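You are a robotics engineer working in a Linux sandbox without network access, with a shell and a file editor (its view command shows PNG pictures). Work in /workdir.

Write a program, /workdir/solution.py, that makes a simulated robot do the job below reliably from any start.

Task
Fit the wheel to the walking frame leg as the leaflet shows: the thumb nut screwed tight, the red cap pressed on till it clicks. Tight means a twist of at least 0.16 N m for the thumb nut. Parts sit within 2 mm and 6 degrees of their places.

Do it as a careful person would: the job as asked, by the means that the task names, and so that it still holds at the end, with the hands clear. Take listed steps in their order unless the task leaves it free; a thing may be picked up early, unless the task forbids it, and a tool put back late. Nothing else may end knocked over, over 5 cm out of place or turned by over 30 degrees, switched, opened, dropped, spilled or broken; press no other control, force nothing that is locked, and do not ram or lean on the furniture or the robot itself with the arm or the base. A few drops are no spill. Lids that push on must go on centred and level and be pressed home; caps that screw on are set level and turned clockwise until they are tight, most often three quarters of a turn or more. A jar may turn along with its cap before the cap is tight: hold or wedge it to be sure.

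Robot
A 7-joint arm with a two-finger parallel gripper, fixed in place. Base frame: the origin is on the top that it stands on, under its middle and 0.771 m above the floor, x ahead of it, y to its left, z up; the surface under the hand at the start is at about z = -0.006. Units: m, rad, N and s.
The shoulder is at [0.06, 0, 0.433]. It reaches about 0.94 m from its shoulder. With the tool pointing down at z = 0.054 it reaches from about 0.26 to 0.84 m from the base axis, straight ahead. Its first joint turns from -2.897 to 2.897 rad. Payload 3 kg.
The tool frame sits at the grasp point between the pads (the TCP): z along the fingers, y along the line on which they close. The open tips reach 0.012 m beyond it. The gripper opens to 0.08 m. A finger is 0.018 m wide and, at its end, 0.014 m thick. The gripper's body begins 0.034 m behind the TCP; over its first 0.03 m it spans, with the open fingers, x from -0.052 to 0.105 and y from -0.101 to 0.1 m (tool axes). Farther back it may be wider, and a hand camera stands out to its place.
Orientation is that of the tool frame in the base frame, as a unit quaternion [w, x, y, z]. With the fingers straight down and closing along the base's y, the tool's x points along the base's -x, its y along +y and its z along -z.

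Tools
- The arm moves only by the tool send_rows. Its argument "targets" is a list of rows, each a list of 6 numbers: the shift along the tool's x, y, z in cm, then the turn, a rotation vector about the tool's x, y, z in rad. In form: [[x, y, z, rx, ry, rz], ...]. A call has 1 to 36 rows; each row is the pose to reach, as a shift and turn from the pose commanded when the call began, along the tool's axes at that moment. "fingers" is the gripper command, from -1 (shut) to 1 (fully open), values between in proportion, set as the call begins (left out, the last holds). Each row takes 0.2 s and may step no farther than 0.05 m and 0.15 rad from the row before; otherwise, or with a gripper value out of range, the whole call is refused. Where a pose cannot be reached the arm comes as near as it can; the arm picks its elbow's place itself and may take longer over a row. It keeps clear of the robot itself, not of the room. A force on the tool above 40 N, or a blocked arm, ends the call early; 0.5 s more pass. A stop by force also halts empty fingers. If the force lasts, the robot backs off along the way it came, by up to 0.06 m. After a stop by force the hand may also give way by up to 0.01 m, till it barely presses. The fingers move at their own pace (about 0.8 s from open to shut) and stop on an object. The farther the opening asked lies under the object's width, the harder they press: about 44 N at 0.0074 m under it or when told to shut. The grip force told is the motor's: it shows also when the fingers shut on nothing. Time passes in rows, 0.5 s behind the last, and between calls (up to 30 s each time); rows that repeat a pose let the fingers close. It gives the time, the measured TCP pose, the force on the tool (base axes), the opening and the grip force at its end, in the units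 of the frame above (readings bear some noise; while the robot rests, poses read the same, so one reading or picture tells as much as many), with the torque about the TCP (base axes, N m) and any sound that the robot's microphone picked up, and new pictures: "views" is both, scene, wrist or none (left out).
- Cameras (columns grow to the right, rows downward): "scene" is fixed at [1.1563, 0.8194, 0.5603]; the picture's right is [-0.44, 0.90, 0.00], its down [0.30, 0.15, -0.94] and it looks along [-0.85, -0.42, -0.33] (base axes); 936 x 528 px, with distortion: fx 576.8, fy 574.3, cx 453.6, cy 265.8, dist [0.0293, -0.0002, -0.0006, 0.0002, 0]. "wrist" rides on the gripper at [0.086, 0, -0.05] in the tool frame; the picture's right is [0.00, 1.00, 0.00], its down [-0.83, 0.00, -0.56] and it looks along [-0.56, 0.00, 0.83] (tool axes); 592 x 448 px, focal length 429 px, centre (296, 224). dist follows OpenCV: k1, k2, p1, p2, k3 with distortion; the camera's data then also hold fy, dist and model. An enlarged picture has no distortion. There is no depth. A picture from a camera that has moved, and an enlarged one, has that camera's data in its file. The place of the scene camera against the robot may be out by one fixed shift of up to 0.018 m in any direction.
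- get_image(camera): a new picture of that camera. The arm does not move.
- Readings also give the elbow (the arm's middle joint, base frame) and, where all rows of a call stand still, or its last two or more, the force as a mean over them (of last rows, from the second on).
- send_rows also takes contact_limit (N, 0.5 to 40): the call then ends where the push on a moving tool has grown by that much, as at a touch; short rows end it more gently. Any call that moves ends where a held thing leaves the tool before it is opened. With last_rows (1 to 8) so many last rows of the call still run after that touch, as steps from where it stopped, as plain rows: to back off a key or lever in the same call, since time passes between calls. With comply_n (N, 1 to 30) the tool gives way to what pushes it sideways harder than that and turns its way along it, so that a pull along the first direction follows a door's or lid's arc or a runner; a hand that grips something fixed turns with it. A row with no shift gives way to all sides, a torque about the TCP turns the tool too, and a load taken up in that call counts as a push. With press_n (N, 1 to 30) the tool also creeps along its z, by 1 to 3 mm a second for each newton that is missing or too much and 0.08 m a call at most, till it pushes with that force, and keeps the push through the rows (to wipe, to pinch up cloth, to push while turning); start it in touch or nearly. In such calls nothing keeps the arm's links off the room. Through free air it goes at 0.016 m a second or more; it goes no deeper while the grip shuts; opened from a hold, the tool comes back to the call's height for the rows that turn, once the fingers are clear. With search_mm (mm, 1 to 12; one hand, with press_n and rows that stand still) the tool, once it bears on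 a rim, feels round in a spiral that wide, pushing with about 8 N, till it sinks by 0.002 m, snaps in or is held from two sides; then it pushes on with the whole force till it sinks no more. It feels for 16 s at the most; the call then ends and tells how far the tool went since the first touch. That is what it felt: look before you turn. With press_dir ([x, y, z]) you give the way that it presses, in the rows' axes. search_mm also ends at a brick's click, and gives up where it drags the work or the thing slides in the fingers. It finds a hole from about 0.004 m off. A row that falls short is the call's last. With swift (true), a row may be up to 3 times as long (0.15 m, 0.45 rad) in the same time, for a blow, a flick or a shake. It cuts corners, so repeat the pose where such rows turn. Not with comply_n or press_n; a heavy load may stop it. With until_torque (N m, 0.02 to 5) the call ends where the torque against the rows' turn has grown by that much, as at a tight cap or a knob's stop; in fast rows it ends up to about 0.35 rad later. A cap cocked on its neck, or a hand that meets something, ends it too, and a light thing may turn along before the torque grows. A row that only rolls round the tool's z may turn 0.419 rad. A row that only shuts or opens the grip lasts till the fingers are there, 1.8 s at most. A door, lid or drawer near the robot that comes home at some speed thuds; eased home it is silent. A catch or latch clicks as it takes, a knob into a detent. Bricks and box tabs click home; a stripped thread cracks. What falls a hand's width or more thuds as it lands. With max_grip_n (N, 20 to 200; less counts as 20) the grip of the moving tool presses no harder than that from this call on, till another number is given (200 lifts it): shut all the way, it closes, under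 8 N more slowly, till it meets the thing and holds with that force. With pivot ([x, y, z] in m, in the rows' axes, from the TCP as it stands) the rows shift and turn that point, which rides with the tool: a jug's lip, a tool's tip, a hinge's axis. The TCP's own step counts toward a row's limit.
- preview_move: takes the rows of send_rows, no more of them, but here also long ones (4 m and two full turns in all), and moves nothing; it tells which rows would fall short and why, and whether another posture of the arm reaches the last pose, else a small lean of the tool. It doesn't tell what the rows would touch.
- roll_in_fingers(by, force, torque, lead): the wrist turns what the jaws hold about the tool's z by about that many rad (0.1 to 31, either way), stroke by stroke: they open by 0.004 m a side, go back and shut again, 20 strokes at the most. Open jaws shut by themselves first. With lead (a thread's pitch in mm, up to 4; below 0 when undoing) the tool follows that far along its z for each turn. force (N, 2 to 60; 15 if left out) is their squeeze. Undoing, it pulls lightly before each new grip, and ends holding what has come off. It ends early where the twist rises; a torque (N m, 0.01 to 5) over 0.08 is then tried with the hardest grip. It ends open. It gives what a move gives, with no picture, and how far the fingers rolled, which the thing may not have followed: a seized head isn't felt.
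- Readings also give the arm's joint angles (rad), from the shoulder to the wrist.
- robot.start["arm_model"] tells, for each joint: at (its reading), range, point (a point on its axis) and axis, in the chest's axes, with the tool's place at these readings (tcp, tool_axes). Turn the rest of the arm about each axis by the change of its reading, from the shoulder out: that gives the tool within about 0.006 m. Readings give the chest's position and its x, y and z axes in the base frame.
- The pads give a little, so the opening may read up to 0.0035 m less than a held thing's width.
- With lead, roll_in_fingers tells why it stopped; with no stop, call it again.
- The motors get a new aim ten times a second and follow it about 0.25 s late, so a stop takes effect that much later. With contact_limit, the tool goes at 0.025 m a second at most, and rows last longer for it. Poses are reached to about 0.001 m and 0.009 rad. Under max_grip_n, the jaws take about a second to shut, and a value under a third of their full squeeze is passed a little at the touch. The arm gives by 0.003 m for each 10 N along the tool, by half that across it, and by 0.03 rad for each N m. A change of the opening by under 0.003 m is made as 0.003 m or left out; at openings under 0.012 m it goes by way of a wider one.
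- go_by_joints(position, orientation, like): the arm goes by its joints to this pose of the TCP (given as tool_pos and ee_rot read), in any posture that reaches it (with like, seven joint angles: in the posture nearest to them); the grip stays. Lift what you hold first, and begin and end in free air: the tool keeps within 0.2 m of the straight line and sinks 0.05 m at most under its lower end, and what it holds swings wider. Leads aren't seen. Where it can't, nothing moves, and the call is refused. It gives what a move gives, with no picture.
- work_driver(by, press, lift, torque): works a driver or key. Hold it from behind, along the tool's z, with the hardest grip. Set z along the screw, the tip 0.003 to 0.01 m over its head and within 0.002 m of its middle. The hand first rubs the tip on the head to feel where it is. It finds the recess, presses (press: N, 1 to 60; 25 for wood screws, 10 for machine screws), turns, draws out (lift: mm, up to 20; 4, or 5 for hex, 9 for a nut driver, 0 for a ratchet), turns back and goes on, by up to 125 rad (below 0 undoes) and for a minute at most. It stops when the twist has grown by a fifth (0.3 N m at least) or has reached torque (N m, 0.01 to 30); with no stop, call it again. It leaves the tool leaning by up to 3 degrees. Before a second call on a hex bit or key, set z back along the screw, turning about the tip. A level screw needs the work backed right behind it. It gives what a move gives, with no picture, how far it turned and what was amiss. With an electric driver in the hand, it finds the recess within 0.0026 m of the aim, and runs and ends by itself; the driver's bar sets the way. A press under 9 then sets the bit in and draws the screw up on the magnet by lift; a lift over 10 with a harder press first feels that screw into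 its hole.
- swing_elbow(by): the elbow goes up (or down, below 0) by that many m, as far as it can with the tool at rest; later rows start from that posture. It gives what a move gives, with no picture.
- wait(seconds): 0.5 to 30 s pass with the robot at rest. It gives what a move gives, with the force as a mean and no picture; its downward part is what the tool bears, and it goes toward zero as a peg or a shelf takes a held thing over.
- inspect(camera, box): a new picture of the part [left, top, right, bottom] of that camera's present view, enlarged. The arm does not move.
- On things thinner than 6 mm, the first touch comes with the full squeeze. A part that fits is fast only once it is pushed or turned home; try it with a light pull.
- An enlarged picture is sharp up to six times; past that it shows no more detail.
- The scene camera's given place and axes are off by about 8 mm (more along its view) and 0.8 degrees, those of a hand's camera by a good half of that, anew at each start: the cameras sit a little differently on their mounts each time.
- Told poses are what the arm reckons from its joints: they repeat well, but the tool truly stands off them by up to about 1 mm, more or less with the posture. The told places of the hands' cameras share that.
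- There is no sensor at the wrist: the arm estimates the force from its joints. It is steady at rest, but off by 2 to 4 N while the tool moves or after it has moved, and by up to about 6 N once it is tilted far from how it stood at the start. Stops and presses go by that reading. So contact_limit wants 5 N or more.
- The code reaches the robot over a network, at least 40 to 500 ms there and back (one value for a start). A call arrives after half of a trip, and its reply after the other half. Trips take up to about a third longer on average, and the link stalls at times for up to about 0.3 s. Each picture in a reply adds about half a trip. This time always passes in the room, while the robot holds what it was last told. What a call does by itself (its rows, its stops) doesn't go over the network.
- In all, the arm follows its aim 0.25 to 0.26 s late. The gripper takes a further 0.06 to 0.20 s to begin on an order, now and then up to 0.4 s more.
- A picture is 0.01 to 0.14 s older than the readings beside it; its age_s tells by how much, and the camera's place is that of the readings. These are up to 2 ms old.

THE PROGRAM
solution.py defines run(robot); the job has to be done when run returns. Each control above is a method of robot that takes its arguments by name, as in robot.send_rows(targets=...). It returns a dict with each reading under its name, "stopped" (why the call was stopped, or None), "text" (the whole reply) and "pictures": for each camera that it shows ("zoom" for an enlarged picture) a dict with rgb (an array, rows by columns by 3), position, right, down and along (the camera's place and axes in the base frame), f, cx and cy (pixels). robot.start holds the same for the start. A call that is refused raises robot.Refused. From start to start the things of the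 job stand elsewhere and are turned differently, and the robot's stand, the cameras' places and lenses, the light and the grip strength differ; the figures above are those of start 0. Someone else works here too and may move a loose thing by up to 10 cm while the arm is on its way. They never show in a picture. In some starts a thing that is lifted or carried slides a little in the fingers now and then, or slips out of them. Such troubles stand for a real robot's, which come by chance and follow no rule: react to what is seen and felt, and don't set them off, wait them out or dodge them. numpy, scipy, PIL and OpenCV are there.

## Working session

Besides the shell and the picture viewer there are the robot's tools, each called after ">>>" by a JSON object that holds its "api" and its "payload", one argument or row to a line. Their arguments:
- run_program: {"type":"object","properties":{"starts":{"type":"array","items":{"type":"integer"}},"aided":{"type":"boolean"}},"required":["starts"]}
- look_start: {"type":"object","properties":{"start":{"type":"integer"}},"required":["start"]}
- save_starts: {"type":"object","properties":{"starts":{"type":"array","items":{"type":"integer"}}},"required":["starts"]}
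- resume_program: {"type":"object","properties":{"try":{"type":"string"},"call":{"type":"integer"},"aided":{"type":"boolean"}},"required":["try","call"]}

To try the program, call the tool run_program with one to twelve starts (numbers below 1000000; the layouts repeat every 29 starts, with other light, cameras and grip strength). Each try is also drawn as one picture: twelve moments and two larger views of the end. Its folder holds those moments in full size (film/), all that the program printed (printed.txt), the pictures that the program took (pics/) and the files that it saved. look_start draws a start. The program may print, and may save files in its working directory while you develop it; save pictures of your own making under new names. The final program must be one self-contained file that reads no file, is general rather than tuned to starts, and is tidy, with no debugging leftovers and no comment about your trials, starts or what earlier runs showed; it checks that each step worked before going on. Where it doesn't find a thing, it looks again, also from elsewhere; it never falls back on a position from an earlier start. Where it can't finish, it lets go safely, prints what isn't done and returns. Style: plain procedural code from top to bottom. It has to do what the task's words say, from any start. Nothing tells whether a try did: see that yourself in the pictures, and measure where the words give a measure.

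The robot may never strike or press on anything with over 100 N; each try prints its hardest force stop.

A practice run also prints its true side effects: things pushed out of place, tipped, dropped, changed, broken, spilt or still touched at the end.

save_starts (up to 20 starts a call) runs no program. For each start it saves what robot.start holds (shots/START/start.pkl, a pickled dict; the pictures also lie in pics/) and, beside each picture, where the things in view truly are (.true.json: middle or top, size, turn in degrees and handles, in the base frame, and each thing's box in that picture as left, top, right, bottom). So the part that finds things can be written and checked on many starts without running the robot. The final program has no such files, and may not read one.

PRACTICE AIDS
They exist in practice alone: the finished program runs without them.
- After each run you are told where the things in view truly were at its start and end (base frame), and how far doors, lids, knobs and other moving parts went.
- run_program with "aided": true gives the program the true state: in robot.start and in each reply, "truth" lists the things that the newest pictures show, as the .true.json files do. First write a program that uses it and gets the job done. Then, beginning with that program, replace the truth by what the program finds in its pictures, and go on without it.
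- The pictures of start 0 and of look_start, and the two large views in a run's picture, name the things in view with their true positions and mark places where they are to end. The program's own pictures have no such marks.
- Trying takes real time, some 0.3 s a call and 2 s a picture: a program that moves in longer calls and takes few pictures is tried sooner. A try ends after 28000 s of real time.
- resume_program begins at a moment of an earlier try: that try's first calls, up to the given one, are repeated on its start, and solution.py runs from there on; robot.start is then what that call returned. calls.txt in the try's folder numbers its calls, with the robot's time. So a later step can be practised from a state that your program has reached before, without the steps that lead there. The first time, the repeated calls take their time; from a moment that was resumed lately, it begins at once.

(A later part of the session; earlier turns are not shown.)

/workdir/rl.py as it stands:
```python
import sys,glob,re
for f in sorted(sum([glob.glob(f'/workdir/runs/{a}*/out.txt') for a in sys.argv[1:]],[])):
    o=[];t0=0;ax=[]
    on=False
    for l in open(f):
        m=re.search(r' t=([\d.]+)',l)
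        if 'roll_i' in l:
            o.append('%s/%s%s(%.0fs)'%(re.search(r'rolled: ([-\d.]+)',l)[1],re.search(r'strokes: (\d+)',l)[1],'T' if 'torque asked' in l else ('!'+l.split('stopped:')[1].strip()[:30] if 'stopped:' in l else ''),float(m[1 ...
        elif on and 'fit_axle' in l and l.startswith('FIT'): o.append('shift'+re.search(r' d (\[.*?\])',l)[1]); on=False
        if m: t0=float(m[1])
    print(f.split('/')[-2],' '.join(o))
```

>>> {"api": "run_program", "payload": {
  "starts": [117,118,119,120,121,122,123,124,125,126,127,128]
}}

```text
start 117: the program ran to its end; ended at 553 s after 346 calls; force stops 0; side effects: none; picture: runs/029_start117/film.png
truly, at the start (base frame, m): walking frame leg middle [0.394, 0.029, 0.05], turned -4.0 degrees; axle spacer middle [0.496, -0.094, 0.001], turned -55.0 degrees; ball bearing middle [0.341, -0.082, -0.001], turned 161.0 degrees; frame wheel middle [0.782, -0.003, 0.013], turned 8.0 degrees; ball bearing middle [0.287, -0.06, -0.001], turned -4.0 degrees; thick washer middle [0.615, -0.09, 0.005], turned -4.0 degrees; thumb nut middle [0.614, -0.001, 0.003], turned 162.0 degrees; axle cap middle [0.674, -0.122, 0.003], turned 122.0 degrees; wheel jig middle [0.524, -0.015, 0.005], turned -4.0 degrees
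truly, at the end (base frame, m): walking frame leg middle [0.391, 0.029, 0.05], turned -4.0 degrees; frame wheel middle [0.523, 0.019, 0.055], turned 8.0 degrees; thumb nut middle [0.523, 0.02, 0.087], turned 171.0 degrees; axle cap middle [0.523, 0.02, 0.103], turned 122.0 degrees; crusher lever middle [0.567, 0.204, 0.136], turned to 80.0 degrees (shut 0.0, open 80.0); wheel jig middle [0.524, -0.015, 0.005], turned -4.0 degrees; tablet crusher middle [0.641, 0.199, 0.025], turned 86.0 degrees; right hearing aid middle [0.48, 0.281, 0.001], turned -4.0 degrees; hearing aid dish middle [0.457, 0.283, -0.001], turned -4.0 degrees; left hearing aid middle [0.434, 0.285, 0.001], turned -4.0 degrees; tablet middle [0.809, 0.105, -0.002], turned 86.0 degrees; comb middle [0.292, 0.226, -0.006], turned -6.0 degrees; tablet middle [0.812, 0.145, -0.002], turned 86.0 degrees; sunday lid middle [0.781, 0.246, 0.015], turned to -0.0 degrees (shut 0.0, open 115.0); rechargeable battery middle [0.573, 0.364, 0.017], turned 86.0 degrees; rechargeable battery middle [0.603, 0.362, 0.017], turned 86.0 degrees
truly, parts that move: crusher lever turns from 0 (shut) to 80 (open) degrees: 80 at the start, 80 to 80 on the way, 80 at the end; top hearing drawer slides from 0 (shut) to 380 (open) mm: 47 at the start, 47 to 47 on the way, 47 at the end; top tablet drawer slides from 0 (shut) to 380 (open) mm: 28.5 at the start, 28.5 to 28.5 on the way, 28.5 at the end; monday lid turns from 0 (shut) to 115 (open) degrees: -0 at the start, -0 to -0 on the way, -0 at the end; sunday lid turns from 0 (shut) to 115 (open) degrees: -0 at the start, -0 to -0 on the way, -0 at the end
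Done: the wheel is fitted, the nut is tight and the cap has clicked on.

start 118: the program ran to its end; ended at 618 s after 327 calls; force stops 0; side effects: none; picture: runs/029_start118/film.png
truly, at the start (base frame, m): walking frame leg middle [0.03, 0.406, 0.05], turned 75.0 degrees; axle spacer middle [0.154, 0.519, 0.001], turned -173.0 degrees; ball bearing middle [0.116, 0.35, -0.001], turned 75.0 degrees; frame wheel middle [0.219, 0.793, 0.013], turned -23.0 degrees; ball bearing middle [0.154, 0.327, -0.001], turned 108.0 degrees; thick washer middle [0.187, 0.603, 0.005], turned 75.0 degrees; thumb nut middle [0.145, 0.68, 0.003], turned 6.0 degrees; axle cap middle [0.047, 0.718, 0.002], turned -152.0 degrees; crusher lever middle [-0.112, 0.608, 0.135], turned to 80.0 degrees (shut 0.0, open 80.0); hearing aid dryer start button middle [-0.343, 0.622, 0.049], slid to -0.0 (shut 0.0, open 0.003); left hearing aid middle [-0.215, 0.49, 0.0], turned 75.0 degrees; right hearing aid middle [-0.203, 0.535, 0.0], turned 75.0 degrees; hearing aid dish middle [-0.209, 0.512, -0.002], turned 75.0 degrees; rechargeable battery middle [-0.269, 0.641, 0.016], turned 165.0 degrees; wheel leaflet middle [-0.518, 0.442, 0.471], turned 75.0 degrees; hearing aid dryer lid middle [-0.408, 0.605, 0.053], turned to -0.0 degrees (shut 0.0, open 105.0)
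truly, at the end (base frame, m): walking frame leg middle [0.03, 0.405, 0.05], turned 75.0 degrees; frame wheel middle [0.064, 0.534, 0.055], turned -27.0 degrees; ball bearing middle [0.063, 0.534, 0.071], turned 107.0 degrees; thumb nut middle [0.064, 0.534, 0.087], turned -31.0 degrees; axle cap middle [0.064, 0.534, 0.104], turned -152.0 degrees; crusher lever middle [-0.112, 0.608, 0.135], turned to 80.0 degrees (shut 0.0, open 80.0); wheel jig middle [0.096, 0.526, 0.005], turned 75.0 degrees; tablet crusher middle [-0.094, 0.679, 0.024], turned 165.0 degrees; right hearing aid middle [-0.203, 0.535, 0.0], turned 75.0 degrees; hearing aid dish middle [-0.209, 0.512, -0.002], turned 75.0 degrees; left hearing aid middle [-0.215, 0.49, 0.0], turned 75.0 degrees; tablet middle [0.028, 0.828, -0.002], turned 165.0 degrees; comb middle [-0.181, 0.34, -0.006], turned 73.0 degrees; tablet middle [-0.011, 0.838, -0.002], turned 165.0 degrees; rechargeable battery middle [-0.269, 0.641, 0.016], turned 165.0 degrees; sunday lid middle [-0.116, 0.825, 0.015], turned to -0.0 degrees (shut 0.0, open 115.0)
truly, parts that move: crusher lever turns from 0 (shut) to 80 (open) degrees: 80 at the start, 80 to 80 on the way, 80 at the end; hearing aid dryer start button slides from 0 (shut) to 3 (open) mm: -0 at the start, -0 to -0 on the way, -0 at the end; hearing aid dryer lid turns from 0 (shut) to 105 (open) degrees: -0 at the start, -0 to -0 on the way, -0 at the end; sunday lid turns from 0 (shut) to 115 (open) degrees: -0 at the start, -0 to -0 on the way, -0 at the end; top hearing drawer slides from 0 (shut) to 380 (open) mm: 0 at the start, 0 to 0 on the way, 0 at the end; top tablet drawer slides from 0 (shut) to 380 (open) mm: 0 at the start, 0 to 0 on the way, 0 at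 the end
Done: the wheel is fitted, the nut is tight and the cap has clicked on.

start 119: the program ran to its end; ended at 746 s after 375 calls; force stops 0; side effects: none; picture: runs/029_start119/film.png
truly, at the start (base frame, m): walking frame leg middle [0.152, 0.355, 0.049], turned 56.0 degrees; axle spacer middle [0.294, 0.341, 0.002], turned -9.0 degrees; ball bearing middle [0.228, 0.201, -0.004], turned -25.0 degrees; frame wheel middle [0.452, 0.608, 0.013], turned -22.0 degrees; ball bearing middle [0.246, 0.246, 0.0], turned 123.0 degrees; thick washer middle [0.358, 0.485, 0.006], turned 56.0 degrees; thumb nut middle [0.28, 0.523, 0.004], turned -112.0 degrees; axle cap middle [0.29, 0.451, 0.004], turned 174.0 degrees; crusher lever middle [0.081, 0.589, 0.137], turned to 80.0 degrees (shut 0.0, open 80.0); left hearing aid middle [-0.054, 0.512, 0.002], turned 56.0 degrees; right hearing aid middle [-0.029, 0.55, 0.002], turned 56.0 degrees; hearing aid dish middle [-0.042, 0.531, 0.0], turned 56.0 degrees; comb middle [-0.073, 0.359, -0.005], turned 54.0 degrees; wheel jig middle [0.251, 0.444, 0.006], turned 56.0 degrees; tablet crusher middle [0.122, 0.65, 0.026], turned 146.0 degrees; toothbrush middle [-0.145, 0.394, 0.001], turned 60.0 degrees
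truly, at the end (base frame, m): walking frame leg middle [0.15, 0.351, 0.049], turned 56.0 degrees; ball bearing middle [0.221, 0.458, 0.069], turned -23.0 degrees; frame wheel middle [0.221, 0.458, 0.054], turned -22.0 degrees; thick washer middle [0.221, 0.458, 0.075], turned 56.0 degrees; thumb nut middle [0.221, 0.458, 0.085], turned 55.0 degrees; axle cap middle [0.221, 0.458, 0.101], turned 170.0 degrees; crusher lever middle [0.081, 0.589, 0.137], turned to 80.0 degrees (shut 0.0, open 80.0); wheel jig middle [0.251, 0.444, 0.006], turned 56.0 degrees; tablet crusher middle [0.122, 0.65, 0.026], turned 146.0 degrees; right hearing aid middle [-0.029, 0.55, 0.002], turned 56.0 degrees; hearing aid dish middle [-0.042, 0.531, 0.0], turned 56.0 degrees; left hearing aid middle [-0.054, 0.512, 0.002], turned 56.0 degrees; tablet middle [0.285, 0.751, -0.001], turned 146.0 degrees; tablet middle [0.252, 0.773, -0.001], turned 146.0 degrees; comb middle [-0.073, 0.359, -0.005], turned 54.0 degrees; sunday lid middle [0.148, 0.796, 0.016], turned to -0.0 degrees (shut 0.0, open 115.0)
truly, parts that move: crusher lever turns from 0 (shut) to 80 (open) degrees: 80 at the start, 80 to 80 on the way, 80 at the end; sunday lid turns from 0 (shut) to 115 (open) degrees: -0 at the start, -0 to -0 on the way, -0 at the end; middle tablet drawer slides from 0 (shut) to 380 (open) mm: 50.7 at the start, 50.7 to 50.7 on the way, 50.7 at the end
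Done: the wheel is fitted, the nut is tight and the cap has clicked on.

start 120: the program ran to its end; ended at 654 s after 330 calls; force stops 0; side effects: none; picture: runs/029_start120/film.png
truly, at the start (base frame, m): walking frame leg middle [0.364, 0.019, 0.051], turned -11.0 degrees; axle spacer middle [0.514, 0.056, 0.001], turned 113.0 degrees; ball bearing middle [0.301, -0.107, -0.001], turned 158.0 degrees; frame wheel middle [0.724, -0.063, 0.013], turned -11.0 degrees; ball bearing middle [0.309, 0.122, -0.005], turned -98.0 degrees; thick washer middle [0.576, -0.126, 0.005], turned -11.0 degrees; thumb nut middle [0.667, -0.152, 0.003], turned 143.0 degrees; axle cap middle [0.621, -0.061, 0.002], turned 7.0 degrees; wheel jig middle [0.491, -0.04, 0.005], turned -11.0 degrees
truly, at the end (base frame, m): walking frame leg middle [0.365, 0.019, 0.051], turned -11.0 degrees; frame wheel middle [0.498, -0.006, 0.056], turned -10.0 degrees; ball bearing middle [0.499, -0.007, 0.072], turned -91.0 degrees; thumb nut middle [0.498, -0.006, 0.089], turned 72.0 degrees; axle cap middle [0.498, -0.006, 0.106], turned 11.0 degrees; crusher lever middle [0.558, 0.173, 0.135], turned to 80.0 degrees (shut 0.0, open 80.0); wheel jig middle [0.492, -0.04, 0.005], turned -11.0 degrees; tablet crusher middle [0.63, 0.16, 0.024], turned 79.0 degrees; right hearing aid middle [0.479, 0.259, 0.0], turned -11.0 degrees; hearing aid dish middle [0.456, 0.264, -0.002], turned -11.0 degrees; left hearing aid middle [0.434, 0.268, 0.0], turned -11.0 degrees; tablet middle [0.788, 0.049, -0.002], turned 79.0 degrees; comb middle [0.286, 0.224, -0.006], turned 167.0 degrees; tablet middle [0.795, 0.089, -0.002], turned 79.0 degrees; rechargeable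 battery middle [0.581, 0.332, 0.016], turned 79.0 degrees; sunday lid middle [0.775, 0.193, 0.014], turned to -0.0 degrees (shut 0.0, open 115.0)
truly, parts that move: crusher lever turns from 0 (shut) to 80 (open) degrees: 80 at the start, 80 to 80 on the way, 80 at the end; top hearing drawer slides from 0 (shut) to 380 (open) mm: 0 at the start, 0 to 0 on the way, 0 at the end; top tablet drawer slides from 0 (shut) to 380 (open) mm: 61.4 at the start, 61.4 to 61.4 on the way, 61.4 at the end; saturday lid turns from 0 (shut) to 115 (open) degrees: -0 at the start, -0 to -0 on the way, -0 at the end; friday lid turns from 0 (shut) to 115 (open) degrees: -0 at the start, -0 to -0 on the way, -0 at the end; thursday lid turns from 0 (shut) to 115 (open) degrees: -0 at the start, -0 to -0 on the way, -0 at the end; wednesday lid turns from 0 (shut) to 115 (open) degrees: -0 at the start, -0 to -0 on the way, -0 at the end; tuesday lid turns from 0 (shut) to 115 (open) degrees: -0 at the start, -0 to -0 on the way, -0 at the end
Done: the wheel is fitted, the nut is tight and the cap has clicked on.

start 121: the program ran to its end; ended at 614 s after 351 calls; force stops 0; side effects: none; picture: runs/029_start121/film.png
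truly, at the start (base frame, m): walking frame leg middle [0.121, -0.385, 0.052], turned -82.0 degrees; axle spacer middle [0.005, -0.504, 0.002], turned -80.0 degrees; ball bearing middle [0.017, -0.399, 0.0], turned 108.0 degrees; frame wheel middle [0.096, -0.768, 0.014], turned -96.0 degrees; ball bearing middle [0.011, -0.299, 0.0], turned -82.0 degrees; thick washer middle [0.05, -0.629, 0.006], turned -82.0 degrees; thumb nut middle [0.005, -0.567, 0.004], turned 156.0 degrees; axle cap middle [0.142, -0.592, 0.004], turned 26.0 degrees; crusher lever middle [0.328, -0.52, 0.136], turned to 80.0 degrees (shut 0.0, open 80.0); wheel jig middle [0.105, -0.523, 0.006], turned -82.0 degrees; tablet crusher middle [0.338, -0.592, 0.025], turned 8.0 degrees; right hearing aid middle [0.385, -0.418, 0.001], turned -82.0 degrees; left hearing aid middle [0.379, -0.372, 0.001], turned -82.0 degrees; hearing aid dish middle [0.382, -0.395, -0.001], turned -82.0 degrees; comb middle [0.292, -0.245, -0.005], turned -84.0 degrees; tablet middle [0.282, -0.776, -0.001], turned 8.0 degrees
truly, at the end (base frame, m): walking frame leg middle [0.121, -0.383, 0.052], turned -82.0 degrees; frame wheel middle [0.139, -0.516, 0.057], turned -95.0 degrees; ball bearing middle [0.139, -0.516, 0.072], turned -84.0 degrees; thumb nut middle [0.139, -0.516, 0.089], turned -22.0 degrees; axle cap middle [0.139, -0.516, 0.105], turned 26.0 degrees; crusher lever middle [0.328, -0.52, 0.136], turned to 80.0 degrees (shut 0.0, open 80.0); wheel jig middle [0.105, -0.523, 0.006], turned -82.0 degrees; tablet crusher middle [0.338, -0.592, 0.025], turned 8.0 degrees; hearing aid dish middle [0.382, -0.395, -0.001], turned -82.0 degrees; left hearing aid middle [0.379, -0.372, 0.001],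 turned -82.0 degrees; tablet middle [0.282, -0.776, -0.001], turned 8.0 degrees; tablet middle [0.322, -0.771, -0.001], turned 8.0 degrees; comb middle [0.292, -0.245, -0.005], turned -84.0 degrees; sunday lid middle [0.414, -0.719, 0.016], turned to -0.0 degrees (shut 0.0, open 115.0); tablet middle [0.288, -0.821, -0.001], turned 8.0 degrees; tablet counting tray middle [0.308, -0.818, -0.003], turned -82.0 degrees
truly, parts that move: crusher lever turns from 0 (shut) to 80 (open) degrees: 80 at the start, 80 to 80 on the way, 80 at the end; top hearing drawer slides from 0 (shut) to 380 (open) mm: 0 at the start, 0 to 0 on the way, 0 at the end; top tablet drawer slides from 0 (shut) to 380 (open) mm: 0 at the start, 0 to 0 on the way, 0 at the end; sunday lid turns from 0 (shut) to 115 (open) degrees: -0 at the start, -0 to -0 on the way, -0 at the end
Done: the wheel is fitted, the nut is tight and the cap has clicked on.

start 122: the program ran to its end; ended at 684 s after 319 calls; force stops 0; side effects: none; picture: runs/029_start122/film.png
truly, at the start (base frame, m): walking frame leg middle [0.29, 0.121, 0.051], turned 13.0 degrees; axle spacer middle [0.384, 0.054, 0.003], turned -106.0 degrees; ball bearing middle [0.291, -0.035, -0.002], turned -9.0 degrees; frame wheel middle [0.712, 0.14, 0.014], turned -22.0 degrees; ball bearing middle [0.34, -0.015, 0.0], turned -57.0 degrees; thick washer middle [0.53, 0.076, 0.007], turned 13.0 degrees; thumb nut middle [0.567, 0.251, 0.005], turned -1.0 degrees; axle cap middle [0.583, 0.185, 0.005], turned 112.0 degrees; crusher lever middle [0.397, 0.341, 0.138], turned to 80.0 degrees (shut 0.0, open 80.0); right hearing aid middle [0.291, 0.387, 0.003], turned 13.0 degrees; hearing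 aid dish middle [0.268, 0.382, 0.001], turned 13.0 degrees; tablet crusher middle [0.469, 0.358, 0.027], turned 103.0 degrees; rechargeable battery middle [0.354, 0.495, 0.019], turned 103.0 degrees; hearing aid dryer start button middle [0.302, 0.551, 0.052], slid to -0.0 (shut 0.0, open 0.003); rechargeable battery middle [0.383, 0.502, 0.019], turned 103.0 degrees; hearing aid dryer lid middle [0.256, 0.601, 0.055], turned to -0.0 degrees (shut 0.0, open 105.0)
truly, at the end (base frame, m): walking frame leg middle [0.287, 0.12, 0.051], turned 13.0 degrees; frame wheel middle [0.413, 0.15, 0.056], turned -22.0 degrees; thumb nut middle [0.413, 0.149, 0.087], turned -37.0 degrees; axle cap middle [0.413, 0.149, 0.103], turned 111.0 degrees; crusher lever middle [0.397, 0.341, 0.138], turned to 80.0 degrees (shut 0.0, open 80.0); wheel jig middle [0.423, 0.119, 0.007], turned 13.0 degrees; tablet crusher middle [0.469, 0.358, 0.027], turned 103.0 degrees; right hearing aid middle [0.291, 0.387, 0.003], turned 13.0 degrees; hearing aid dish middle [0.268, 0.382, 0.001], turned 13.0 degrees; tablet middle [0.658, 0.321, 0.0], turned 103.0 degrees; comb middle [0.128, 0.276, -0.004], turned 11.0 degrees; tablet middle [0.648, 0.359, 0.0], turned 103.0 degrees; sunday lid middle [0.587, 0.446, 0.017], turned to -0.0 degrees (shut 0.0, open 115.0); rechargeable battery middle [0.354, 0.495, 0.019], turned 103.0 degrees; tablet middle [0.701, 0.331, 0.0], turned 103.0 degrees; rechargeable battery middle [0.383, 0.502, 0.019], turned 103.0 degrees
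truly, parts that move: crusher lever turns from 0 (shut) to 80 (open) degrees: 80 at the start, 80 to 80 on the way, 80 at the end; hearing aid dryer start button slides from 0 (shut) to 3 (open) mm: -0 at the start, -0 to -0 on the way, -0 at the end; hearing aid dryer lid turns from 0 (shut) to 105 (open) degrees: -0 at the start, -0 to -0 on the way, -0 at the end; top hearing drawer slides from 0 (shut) to 380 (open) mm: 0 at the start, 0 to 0 on the way, 0 at the end; top tablet drawer slides from 0 (shut) to 380 (open) mm: 0 at the start, 0 to 0 on the way, 0 at the end; sunday lid turns from 0 (shut) to 115 (open) degrees: -0 at the start, -0 to -0 on the way, -0 at the end
Done: the wheel is fitted, the nut is tight and the cap has clicked on.

start 123: the program ran to its end; ended at 634 s after 375 calls; force stops 0; side effects: none; picture: runs/029_start123/film.png
truly, at the start (base frame, m): walking frame leg middle [0.214, 0.242, 0.049], turned 35.0 degrees; axle spacer middle [0.328, 0.251, 0.0], turned -39.0 degrees; ball bearing middle [0.255, 0.125, -0.002], turned 140.0 degrees; frame wheel middle [0.584, 0.473, 0.012], turned 154.0 degrees; ball bearing middle [0.281, 0.093, -0.006], turned -153.0 degrees; thick washer middle [0.462, 0.293, 0.004], turned 35.0 degrees; thumb nut middle [0.412, 0.315, 0.002], turned 36.0 degrees; axle cap middle [0.521, 0.289, 0.001], turned 82.0 degrees; wheel jig middle [0.343, 0.292, 0.004], turned 35.0 degrees
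truly, at the end (base frame, m): walking frame leg middle [0.212, 0.241, 0.049], turned 35.0 degrees; frame wheel middle [0.322, 0.319, 0.054], turned 153.0 degrees; ball bearing middle [0.322, 0.319, 0.07], turned -152.0 degrees; thumb nut middle [0.322, 0.318, 0.087], turned -56.0 degrees; axle cap middle [0.322, 0.318, 0.103], turned 83.0 degrees; crusher lever middle [0.235, 0.488, 0.134], turned to 80.0 degrees (shut 0.0, open 80.0); wheel jig middle [0.343, 0.292, 0.004], turned 35.0 degrees; tablet crusher middle [0.295, 0.531, 0.023], turned 125.0 degrees; hearing aid dish middle [0.1, 0.478, -0.003], turned 35.0 degrees; left hearing aid middle [0.081, 0.465, -0.001], turned 35.0 degrees; tablet middle [0.484, 0.567, -0.003], turned 125.0 degrees; tablet middle [0.461, 0.6, -0.003], turned 125.0 degrees; sunday lid middle [0.372, 0.658, 0.014], turned to -0.0 degrees (shut 0.0, open 115.0); comb middle [0.01, 0.328, -0.007], turned 33.0 degrees; tablet middle [0.521, 0.594, -0.003], turned 125.0 degrees; rechargeable battery middle [0.137, 0.615, 0.015], turned 125.0 degrees
truly, parts that move: crusher lever turns from 0 (shut) to 80 (open) degrees: 80 at the start, 80 to 80 on the way, 80 at the end; top hearing drawer slides from 0 (shut) to 380 (open) mm: 46.6 at the start, 46.6 to 46.6 on the way, 46.6 at the end; top tablet drawer slides from 0 (shut) to 380 (open) mm: 0 at the start, 0 to 0 on the way, 0 at the end; sunday lid turns from 0 (shut) to 115 (open) degrees: -0 at the start, -0 to -0 on the way, -0 at the end
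Done: the wheel is fitted, the nut is tight and the cap has clicked on.

start 124: the program ran to its end; ended at 578 s after 329 calls; force stops 0; side effects: none; picture: runs/029_start124/film.png
truly, at the start (base frame, m): walking frame leg middle [0.071, -0.32, 0.047], turned -86.0 degrees; axle spacer middle [-0.008, -0.406, 0.001], turned 41.0 degrees; ball bearing middle [-0.061, -0.334, -0.001], turned 80.0 degrees; frame wheel middle [0.031, -0.671, 0.012], turned 26.0 degrees; ball bearing middle [-0.08, -0.28, -0.005], turned -35.0 degrees; thick washer middle [-0.011, -0.545, 0.004], turned -86.0 degrees; thumb nut middle [0.109, -0.532, 0.003], turned 91.0 degrees; axle cap middle [0.129, -0.605, 0.002], turned -17.0 degrees; wheel jig middle [0.047, -0.449, 0.004], turned -86.0 degrees; crusher lever middle [0.27, -0.46, 0.135], turned to 80.0 degrees (shut 0.0, open 80.0)
truly, at the end (base frame, m): walking frame leg middle [0.07, -0.314, 0.047], turned -86.0 degrees; frame wheel middle [0.079, -0.441, 0.052], turned 26.0 degrees; ball bearing middle [0.079, -0.441, 0.067], turned -20.0 degrees; thumb nut middle [0.078, -0.441, 0.083], turned -120.0 degrees; axle cap middle [0.078, -0.441, 0.099], turned -17.0 degrees; crusher lever middle [0.27, -0.46, 0.135], turned to 80.0 degrees (shut 0.0, open 80.0); wheel jig middle [0.047, -0.449, 0.004], turned -86.0 degrees; tablet crusher middle [0.275, -0.533, 0.024], turned 4.0 degrees; right hearing aid middle [0.334, -0.362, 0.0], turned -86.0 degrees; hearing aid dish middle [0.332, -0.339, -0.002], turned -86.0 degrees; left hearing aid middle [0.331, -0.316, 0.0], turned -86.0 degrees; tablet middle [0.208, -0.713, -0.002], turned 4.0 degrees; tablet middle [0.247, -0.71,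 -0.002], turned 4.0 degrees; comb middle [0.251, -0.184, -0.006], turned -88.0 degrees; sunday lid middle [0.343, -0.665, 0.015], turned to -0.0 degrees (shut 0.0, open 115.0); rechargeable battery middle [0.429, -0.442, 0.016], turned 4.0 degrees
truly, parts that move: crusher lever turns from 0 (shut) to 80 (open) degrees: 80 at the start, 80 to 80 on the way, 80 at the end; top hearing drawer slides from 0 (shut) to 380 (open) mm: 64.3 at the start, 64.3 to 64.3 on the way, 64.3 at the end; top tablet drawer slides from 0 (shut) to 380 (open) mm: 0 at the start, 0 to 0 on the way, 0 at the end; sunday lid turns from 0 (shut) to 115 (open) degrees: -0 at the start, -0 to -0 on the way, -0 at the end
Done: the wheel is fitted, the nut is tight and the cap has clicked on.

start 125: the program ran to its end; ended at 644 s after 333 calls; force stops 0; side effects: none; picture: runs/029_start125/film.png
truly, at the start (base frame, m): walking frame leg middle [0.061, 0.393, 0.052], turned 75.0 degrees; axle spacer middle [0.21, 0.491, 0.004], turned 3.0 degrees; ball bearing middle [0.145, 0.339, 0.002], turned 75.0 degrees; frame wheel middle [0.208, 0.755, 0.015], turned -90.0 degrees; ball bearing middle [0.193, 0.323, 0.0], turned 4.0 degrees; thick washer middle [0.215, 0.586, 0.008], turned 75.0 degrees; thumb nut middle [0.131, 0.644, 0.006], turned 155.0 degrees; axle cap middle [0.114, 0.561, 0.005], turned -55.0 degrees; crusher lever middle [-0.082, 0.593, 0.138], turned to 80.0 degrees (shut 0.0, open 80.0); hearing aid dish middle [-0.179, 0.498, 0.001], turned 75.0 degrees; wheel leaflet middle [-0.476, 0.458, 0.474], turned 75.0 degrees; comb middle [-0.152, 0.326, -0.003], turned 73.0 degrees; ultraviolet sanitiser start button middle [-0.346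, 0.408, 0.052], slid to -0.0 (shut 0.0, open 0.003); toothbrush middle [-0.232, 0.335, 0.003], turned 79.0 degrees; hearing aid dryer start button middle [-0.312, 0.609, 0.052], slid to -0.0 (shut 0.0, open 0.003); rechargeable battery middle [-0.238, 0.627, 0.019], turned 165.0 degrees
truly, at the end (base frame, m): walking frame leg middle [0.061, 0.393, 0.052], turned 75.0 degrees; frame wheel middle [0.094, 0.519, 0.057], turned -90.0 degrees; ball bearing middle [0.094, 0.52, 0.072], turned 3.0 degrees; thumb nut middle [0.095, 0.519, 0.088], turned -54.0 degrees; axle cap middle [0.095, 0.519, 0.104], turned -161.0 degrees; crusher lever middle [-0.082, 0.593, 0.138], turned to 80.0 degrees (shut 0.0, open 80.0); wheel jig middle [0.126, 0.511, 0.008], turned 75.0 degrees; tablet crusher middle [-0.063, 0.664, 0.027], turned 165.0 degrees; hearing aid dish middle [-0.179, 0.498, 0.001], turned 75.0 degrees; tablet middle [0.059, 0.813, 0.001], turned 165.0 degrees; tablet middle [0.02, 0.823, 0.001], turned 165.0 degrees; comb middle [-0.152, 0.326, -0.003], turned 73.0 degrees; sunday lid middle [-0.085, 0.81, 0.018], turned to -0.0 degrees (shut 0.0, open 115.0); tablet middle [0.071, 0.856, 0.001], turned 165.0 degrees; rechargeable battery middle [-0.238, 0.627, 0.019], turned 165.0 degrees; rechargeable battery middle [-0.23, 0.656, 0.019], turned 165.0 degrees
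truly, parts that move: crusher lever turns from 0 (shut) to 80 (open) degrees: 80 at the start, 80 to 80 on the way, 80 at the end; ultraviolet sanitiser start button slides from 0 (shut) to 3 (open) mm: -0 at the start, -0 to -0 on the way, -0 at the end; hearing aid dryer start button slides from 0 (shut) to 3 (open) mm: -0 at the start, -0 to -0 on the way, -0 at the end; sunday lid turns from 0 (shut) to 115 (open) degrees: -0 at the start, -0 to -0 on the way, -0 at the end; top hearing drawer slides from 0 (shut) to 380 (open) mm: 52.5 at the start, 52.5 to 52.5 on the way, 52.5 at the end; top tablet drawer slides from 0 (shut) to 380 (open) mm: 0 at the start, 0 to 0 on the way, 0 at the end
Done: the wheel is fitted, the nut is tight and the cap has clicked on.

start 126: the program ran to its end; ended at 587 s after 336 calls; force stops 0; side effects: none; picture: runs/029_start126/film.png
truly, at the start (base frame, m): walking frame leg middle [0.186, 0.325, 0.051], turned 48.0 degrees; axle spacer middle [0.345, 0.296, 0.003], turned -24.0 degrees; ball bearing middle [0.249, 0.247, 0.002], turned 64.0 degrees; frame wheel middle [0.451, 0.576, 0.015], turned -73.0 degrees; ball bearing middle [0.308, 0.239, -0.002], turned 45.0 degrees; thick washer middle [0.404, 0.424, 0.008], turned 48.0 degrees; thumb nut middle [0.348, 0.411, 0.006], turned -28.0 degrees; axle cap middle [0.309, 0.48, 0.005], turned -24.0 degrees; crusher lever middle [0.147, 0.566, 0.139], turned to 80.0 degrees (shut 0.0, open 80.0); right hearing aid middle [0.032, 0.543, 0.004], turned 48.0 degrees; left hearing aid middle [0.002, 0.508, 0.004], turned 48.0 degrees; hearing aid dish middle [0.017, 0.525, 0.002], turned 48.0 degrees; hearing aid dryer start button middle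 [-0.052, 0.684, 0.053], slid to -0.0 (shut 0.0, open 0.003); rechargeable battery middle [0.023, 0.667, 0.02], turned 138.0 degrees; rechargeable battery middle [0.043, 0.689, 0.02], turned 138.0 degrees; hearing aid dryer lid middle [-0.118, 0.699, 0.056], turned to -0.0 degrees (shut 0.0, open 105.0)
truly, at the end (base frame, m): walking frame leg middle [0.186, 0.324, 0.051], turned 48.0 degrees; frame wheel middle [0.271, 0.419, 0.056], turned -72.0 degrees; ball bearing middle [0.271, 0.419, 0.07], turned 44.0 degrees; thumb nut middle [0.271, 0.419, 0.086], turned -71.0 degrees; axle cap middle [0.271, 0.419, 0.102], turned -8.0 degrees; crusher lever middle [0.147, 0.566, 0.139], turned to 80.0 degrees (shut 0.0, open 80.0); wheel jig middle [0.295, 0.398, 0.008], turned 48.0 degrees; tablet crusher middle [0.195, 0.62, 0.028], turned 138.0 degrees; right hearing aid middle [0.032, 0.543, 0.004], turned 48.0 degrees; hearing aid dish middle [0.017, 0.525, 0.002], turned 48.0 degrees; left hearing aid middle [0.002, 0.508, 0.004], turned 48.0 degrees; tablet middle [0.372, 0.698, 0.001], turned 138.0 degrees; tablet middle [0.342, 0.725, 0.001], turned 138.0 degrees; comb middle [-0.037, 0.359, -0.003], turned 46.0 degrees; sunday lid middle [0.242, 0.761, 0.018], turned to -0.0 degrees (shut 0.0, open 115.0); tablet middle [0.401, 0.732, 0.001], turned 138.0 degrees
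truly, parts that move: crusher lever turns from 0 (shut) to 80 (open) degrees: 80 at the start, 80 to 80 on the way, 80 at the end; hearing aid dryer start button slides from 0 (shut) to 3 (open) mm: -0 at the start, -0 to -0 on the way, -0 at the end; hearing aid dryer lid turns from 0 (shut) to 105 (open) degrees: -0 at the start, -0 to -0 on the way, -0 at the end; sunday lid turns from 0 (shut) to 115 (open) degrees: -0 at the start, -0 to -0 on the way, -0 at the end; top hearing drawer slides from 0 (shut) to 380 (open) mm: 0 at the start, 0 to 0 on the way, 0 at the end; top tablet drawer slides from 0 (shut) to 380 (open) mm: 0 at the start, 0 to 0 on the way, 0 at the end
Done: the wheel is fitted, the nut is tight and the cap has clicked on.

start 127: the program ran to its end; ended at 672 s after 316 calls; force stops 0; side effects: none; picture: runs/029_start127/film.png
truly, at the start (base frame, m): walking frame leg middle [0.098, -0.375, 0.047], turned -82.0 degrees; axle spacer middle [0.147, -0.414, 0.0], turned -2.0 degrees; ball bearing middle [-0.037, -0.397, -0.002], turned 109.0 degrees; frame wheel middle [0.125, -0.817, 0.01], turned -37.0 degrees; ball bearing middle [-0.049, -0.335, -0.003], turned -109.0 degrees; thick washer middle [0.032, -0.606, 0.004], turned -82.0 degrees; thumb nut middle [0.022, -0.659, 0.002], turned -64.0 degrees; axle cap middle [0.118, -0.636, 0.002], turned -118.0 degrees; wheel jig middle [0.083, -0.505, 0.004], turned -82.0 degrees; crusher lever middle [0.307, -0.5, 0.135], turned to 80.0 degrees (shut 0.0, open 80.0)
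truly, at the end (base frame, m): walking frame leg middle [0.098, -0.375, 0.047], turned -82.0 degrees; frame wheel middle [0.116, -0.501, 0.052], turned -172.0 degrees; thumb nut middle [0.116, -0.501, 0.083], turned 141.0 degrees; axle cap middle [0.116, -0.501, 0.098], turned -118.0 degrees; crusher lever middle [0.307, -0.5, 0.135], turned to 80.0 degrees (shut 0.0, open 80.0); wheel jig middle [0.083, -0.505, 0.004], turned -82.0 degrees; tablet crusher middle [0.317, -0.573, 0.024], turned 8.0 degrees; right hearing aid middle [0.363, -0.398, 0.0], turned -82.0 degrees; hearing aid dish middle [0.36, -0.375, -0.002], turned -82.0 degrees; left hearing aid middle [0.357, -0.352, 0.0], turned -82.0 degrees; comb middle [0.268, -0.226, -0.007], turned -84.0 degrees; tablet middle [0.263, -0.757, -0.002], turned 8.0 degrees; tablet middle [0.303, -0.752, -0.002], turned 8.0 degrees; rechargeable battery middle [0.464, -0.471, 0.016], turned 8.0 degrees; rechargeable battery middle [0.469, -0.501, 0.016], turned 8.0 degrees; sunday lid middle [0.395, -0.699, 0.014], turned to -0.0 degrees (shut 0.0, open 115.0)
truly, parts that move: crusher lever turns from 0 (shut) to 80 (open) degrees: 80 at the start, 80 to 80 on the way, 80 at the end; top hearing drawer slides from 0 (shut) to 380 (open) mm: 0 at the start, 0 to 0 on the way, 0 at the end; top tablet drawer slides from 0 (shut) to 380 (open) mm: 0 at the start, 0 to 0 on the way, 0 at the end; sunday lid turns from 0 (shut) to 115 (open) degrees: -0 at the start, -0 to -0 on the way, -0 at the end
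Done: the wheel is fitted, the nut is tight and the cap has clicked on.

start 128: the program ran to its end; ended at 699 s after 391 calls; force stops 0; side effects: none; picture: runs/029_start128/film.png
truly, at the start (base frame, m): walking frame leg middle [0.15, 0.343, 0.05], turned 54.0 degrees; axle spacer middle [0.111, 0.475, -0.004], turned 53.0 degrees; ball bearing middle [0.237, 0.238, -0.002], turned -63.0 degrees; frame wheel middle [0.4, 0.602, 0.012], turned -114.0 degrees; ball bearing middle [0.17, 0.204, -0.002], turned 54.0 degrees; thick washer middle [0.37, 0.47, 0.004], turned 54.0 degrees; thumb nut middle [0.328, 0.493, 0.002], turned -49.0 degrees; axle cap middle [0.233, 0.554, 0.002], turned -113.0 degrees; crusher lever middle [0.093, 0.584, 0.134], turned to 80.0 degrees (shut 0.0, open 80.0); wheel jig middle [0.257, 0.431, 0.004], turned 54.0 degrees; tablet crusher middle [0.136, 0.643, 0.023], turned 144.0 degrees; right hearing aid middle [-0.018, 0.55, -0.001], turned 54.0 degrees; hearing aid dish middle [-0.032, 0.531, -0.003], turned 54.0 degrees; tablet middle [0.304, 0.737, -0.003], turned 144.0 degrees; tablet middle [0.272, 0.761, -0.003], turned 144.0 degrees
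truly, at the end (base frame, m): walking frame leg middle [0.149, 0.341, 0.05], turned 54.0 degrees; frame wheel middle [0.228, 0.449, 0.055], turned -114.0 degrees; ball bearing middle [0.228, 0.449, 0.071], turned 45.0 degrees; thumb nut middle [0.228, 0.449, 0.087], turned -171.0 degrees; axle cap middle [0.228, 0.449, 0.104], turned -105.0 degrees; crusher lever middle [0.093, 0.584, 0.134], turned to 80.0 degrees (shut 0.0, open 80.0); wheel jig middle [0.257, 0.431, 0.004], turned 54.0 degrees; tablet crusher middle [0.136, 0.643, 0.023], turned 144.0 degrees; right hearing aid middle [-0.018, 0.55, -0.001], turned 54.0 degrees; hearing aid dish middle [-0.032, 0.531, -0.003], turned 54.0 degrees; left hearing aid middle [-0.045, 0.512, -0.001], turned 54.0 degrees; tablet middle [0.304, 0.737, -0.003], turned 144.0 degrees; tablet middle [0.272, 0.761, -0.003], turned 144.0 degrees; comb middle [-0.07, 0.36, -0.007], turned 52.0 degrees; sunday lid middle [0.169, 0.787, 0.014], turned to -0.0 degrees (shut 0.0, open 115.0); tablet middle [0.33, 0.774, -0.003], turned 144.0 degrees
truly, parts that move: crusher lever turns from 0 (shut) to 80 (open) degrees: 80 at the start, 80 to 80 on the way, 80 at the end; top hearing drawer slides from 0 (shut) to 380 (open) mm: 54.3 at the start, 54.3 to 54.3 on the way, 54.3 at the end; top tablet drawer slides from 0 (shut) to 380 (open) mm: 0 at the start, 0 to 0 on the way, 0 at the end; sunday lid turns from 0 (shut) to 115 (open) degrees: -0 at the start, -0 to -0 on the way, -0 at the end
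Done: the wheel is fitted, the nut is tight and the cap has clicked on.
```

```bash
cd /workdir && python3 sm.py 029 2>&1 | cut -c1-400 | head -40; python3 rl.py 029 2>&1 | cut -c1-250 | head -40; cp -r src /tmp/src_029
```

```text
117: see_a | spa#53 #69 THUD #69 LEFT #69hover=F lost #73put_on_axle=F low(30 height_on spacer 0.52) h-0.9 | bea#97 h26.8 press h-0.1 | whe#153 h-0.7 | bea#188 h7.0 press h0.0 | was#240 h-0.7 | nut#262 put_d h7.3 screw h-0.1 | cap#313 #338 SNAP h0.3
118: see_a | spa#53 low(19 fit_lying@reac spacer 0.06) lost #64pick=F h-1.0 | bea#87 h26.8 press h0.4 | whe#148 h0.5 | bea#184 h7.6 press h0.6 | was#238 h0.3 | nut#257 h9.3 screw h0.4 | cap#296 #319 SNAP h1.0
119: see_a | spa#54 h0.1 | bea#79 h30.2 press h-0.6 | whe#141 put_d h-0.5 | bea#196 h8.2 press h-0.5 | was#252 h-0.4 | nut#275 put_d h9.2 screw h-0.1 | cap#331 h1.3 press #368 SNAP h0.1
120: see_a | spa#64 low(30 height_on spacer 0.55) h-1.1 | bea#90 h38.3 press h0.0 | whe#150 h0.1 | bea#183 h10.6 press h-0.2 | was#235 h-0.0 | nut#254 h9.6 screw h0.1 | cap#293 #314 SNAP h0.5
121: see_a | spa#53 low(25 height_on spacer 0.55) h0.4 | bea#79 h26.4 press h14.0 press h0.1 | whe#153 put_d h-0.4 | bea#205 h7.9 press h0.0 | was#261 h-0.2 | nut#282 h9.8 screw h0.1 | cap#323 #343 SNAP h0.1
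122: see_a | spa#53 h0.2 | bea#79 h24.4 press h0.3 | whe#139 h-0.0 | bea#175 h6.4 press h-0.0 | was#225 h-0.1 | nut#246 h10.5 screw h0.3 | cap#286 #304 SNAP h0.5
123: see_a | spa#54 low(25 height_on spacer 0.55) h-1.5 | bea#80 h25.3 press h0.0 | whe#137 low(46 fit_lying@reac wheel 0.15) lost #159pick=F h-0.3 | bea#196 h7.0 press h-0.0 | was#248 h-0.1 | nut#269 #281 LEFT lost #285pick=F put_d h10.8 screw h-0.1 | cap#338 #367 SNAP h0.4
124: see_a | spa#53 low(25 height_on spacer 0.55) h0.6 | bea#81 h22.6 press h-0.3 | whe#136 h-0.3 | bea#170 h6.8 press h-0.1 | was#223 h-0.4 | nut#245 put_d h7.8 screw h-0.0 | cap#302 #321 SNAP h-0.2
125: see_a | spa#53 h-0.2 | bea#83 h24.9 press h0.1 | whe#141 put_d h-0.1 | bea#194 h7.9 press h-0.0 | was#247 h-0.3 | nut#268 h8.3 screw h0.1 | cap#305 #325 SNAP h0.2
126: see_a | spa#53 h0.0 | bea#74 h23.9 press h0.0 | whe#132 low(45 fit_lying@reac nut 0.07) lost #155pick=F put_d h-0.5 | bea#194 h5.7 press h-0.4 | was#251 h-0.4 | nut#272 h7.2 screw h0.0 | cap#309 #328 SNAP h0.4
127: see_a | spa#53 h-0.5 | bea#76 h24.7 press h-0.1 | whe#137 h-0.1 | bea#173 h6.9 press h0.1 | was#225 h-0.2 | nut#245 h9.6 screw h0.5 | cap#284 #308 SNAP h0.5
128: see_a | spa#52 low(25 height_on spacer 0.54) h-2.5 | bea#77 h38.9 press h-0.0 | whe#137 low(44 fit_lying@reac cap 0.36) lost #161pick=F put_d h-0.2 | bea#202 #209 OOR #211 OOR #213 OOR #214pick=F put_d h17.4 press h-0.2 | was#286 h-0.0 | nut#308 put_d h8.1 screw h0.1 | cap#361 #383 SNAP h0.3
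029_start117 19.024/7(66s) 11.729/6T(61s) 0.279/2T(14s) shift[-0.8, 1.1, 0.0]
029_start118 18.675/7(69s) 15.708/6(63s) 3.648/4T(35s) 0.017/2T(12s) shift[0.9, -0.0, 0.1]
029_start119 19.024/7(67s) 15.708/6(63s) 5.463/4T(37s) 0.017/2T(13s) shift[-1.4, 0.2, 0.0]
029_start120 19.024/7(68s) 15.708/6(64s) 4.084/4T(36s) 0.035/2T(13s) shift[-0.7, 0.3, 0.0]
029_start121 19.024/7(67s) 15.708/6(66s) 5.445/4T(37s) 0.035/2T(13s) shift[1.2, 1.2, 0.0]
029_start122 19.199/7(68s) 15.708/6(65s) 9.32/6T(59s) 0.017/2T(13s) shift[-1.0, -0.3, 0.0]
029_start123 19.024/7(68s) 15.708/6(67s) 10.821/6T(61s) 0.035/2T(13s) shift[-0.4, -0.7, -0.0]
029_start124 19.024/7(68s) 15.708/6(65s) 0.192/2T(22s) 0.035/2T(12s) shift[-0.9, 4.1, -0.0]
029_start125 18.675/7(71s) 15.708/6(65s) 0.384/2T(23s) 0.035/2T(13s) shift[0.3, -0.2, 0.0]
029_start126 19.024/7(68s) 12.636/7T(70s) 0.017/2T(13s) shift[-0.6, -0.8, 0.0]
029_start127 19.024/7(67s) 15.708/6(65s) 5.445/4T(37s) 0.035/2T(13s) shift[0.1, 1.1, 0.0]
029_start128 19.024/7(66s) 13.963/7T(70s) 0.035/2T(13s) shift[-0.7, -1.0, 0.0]
```

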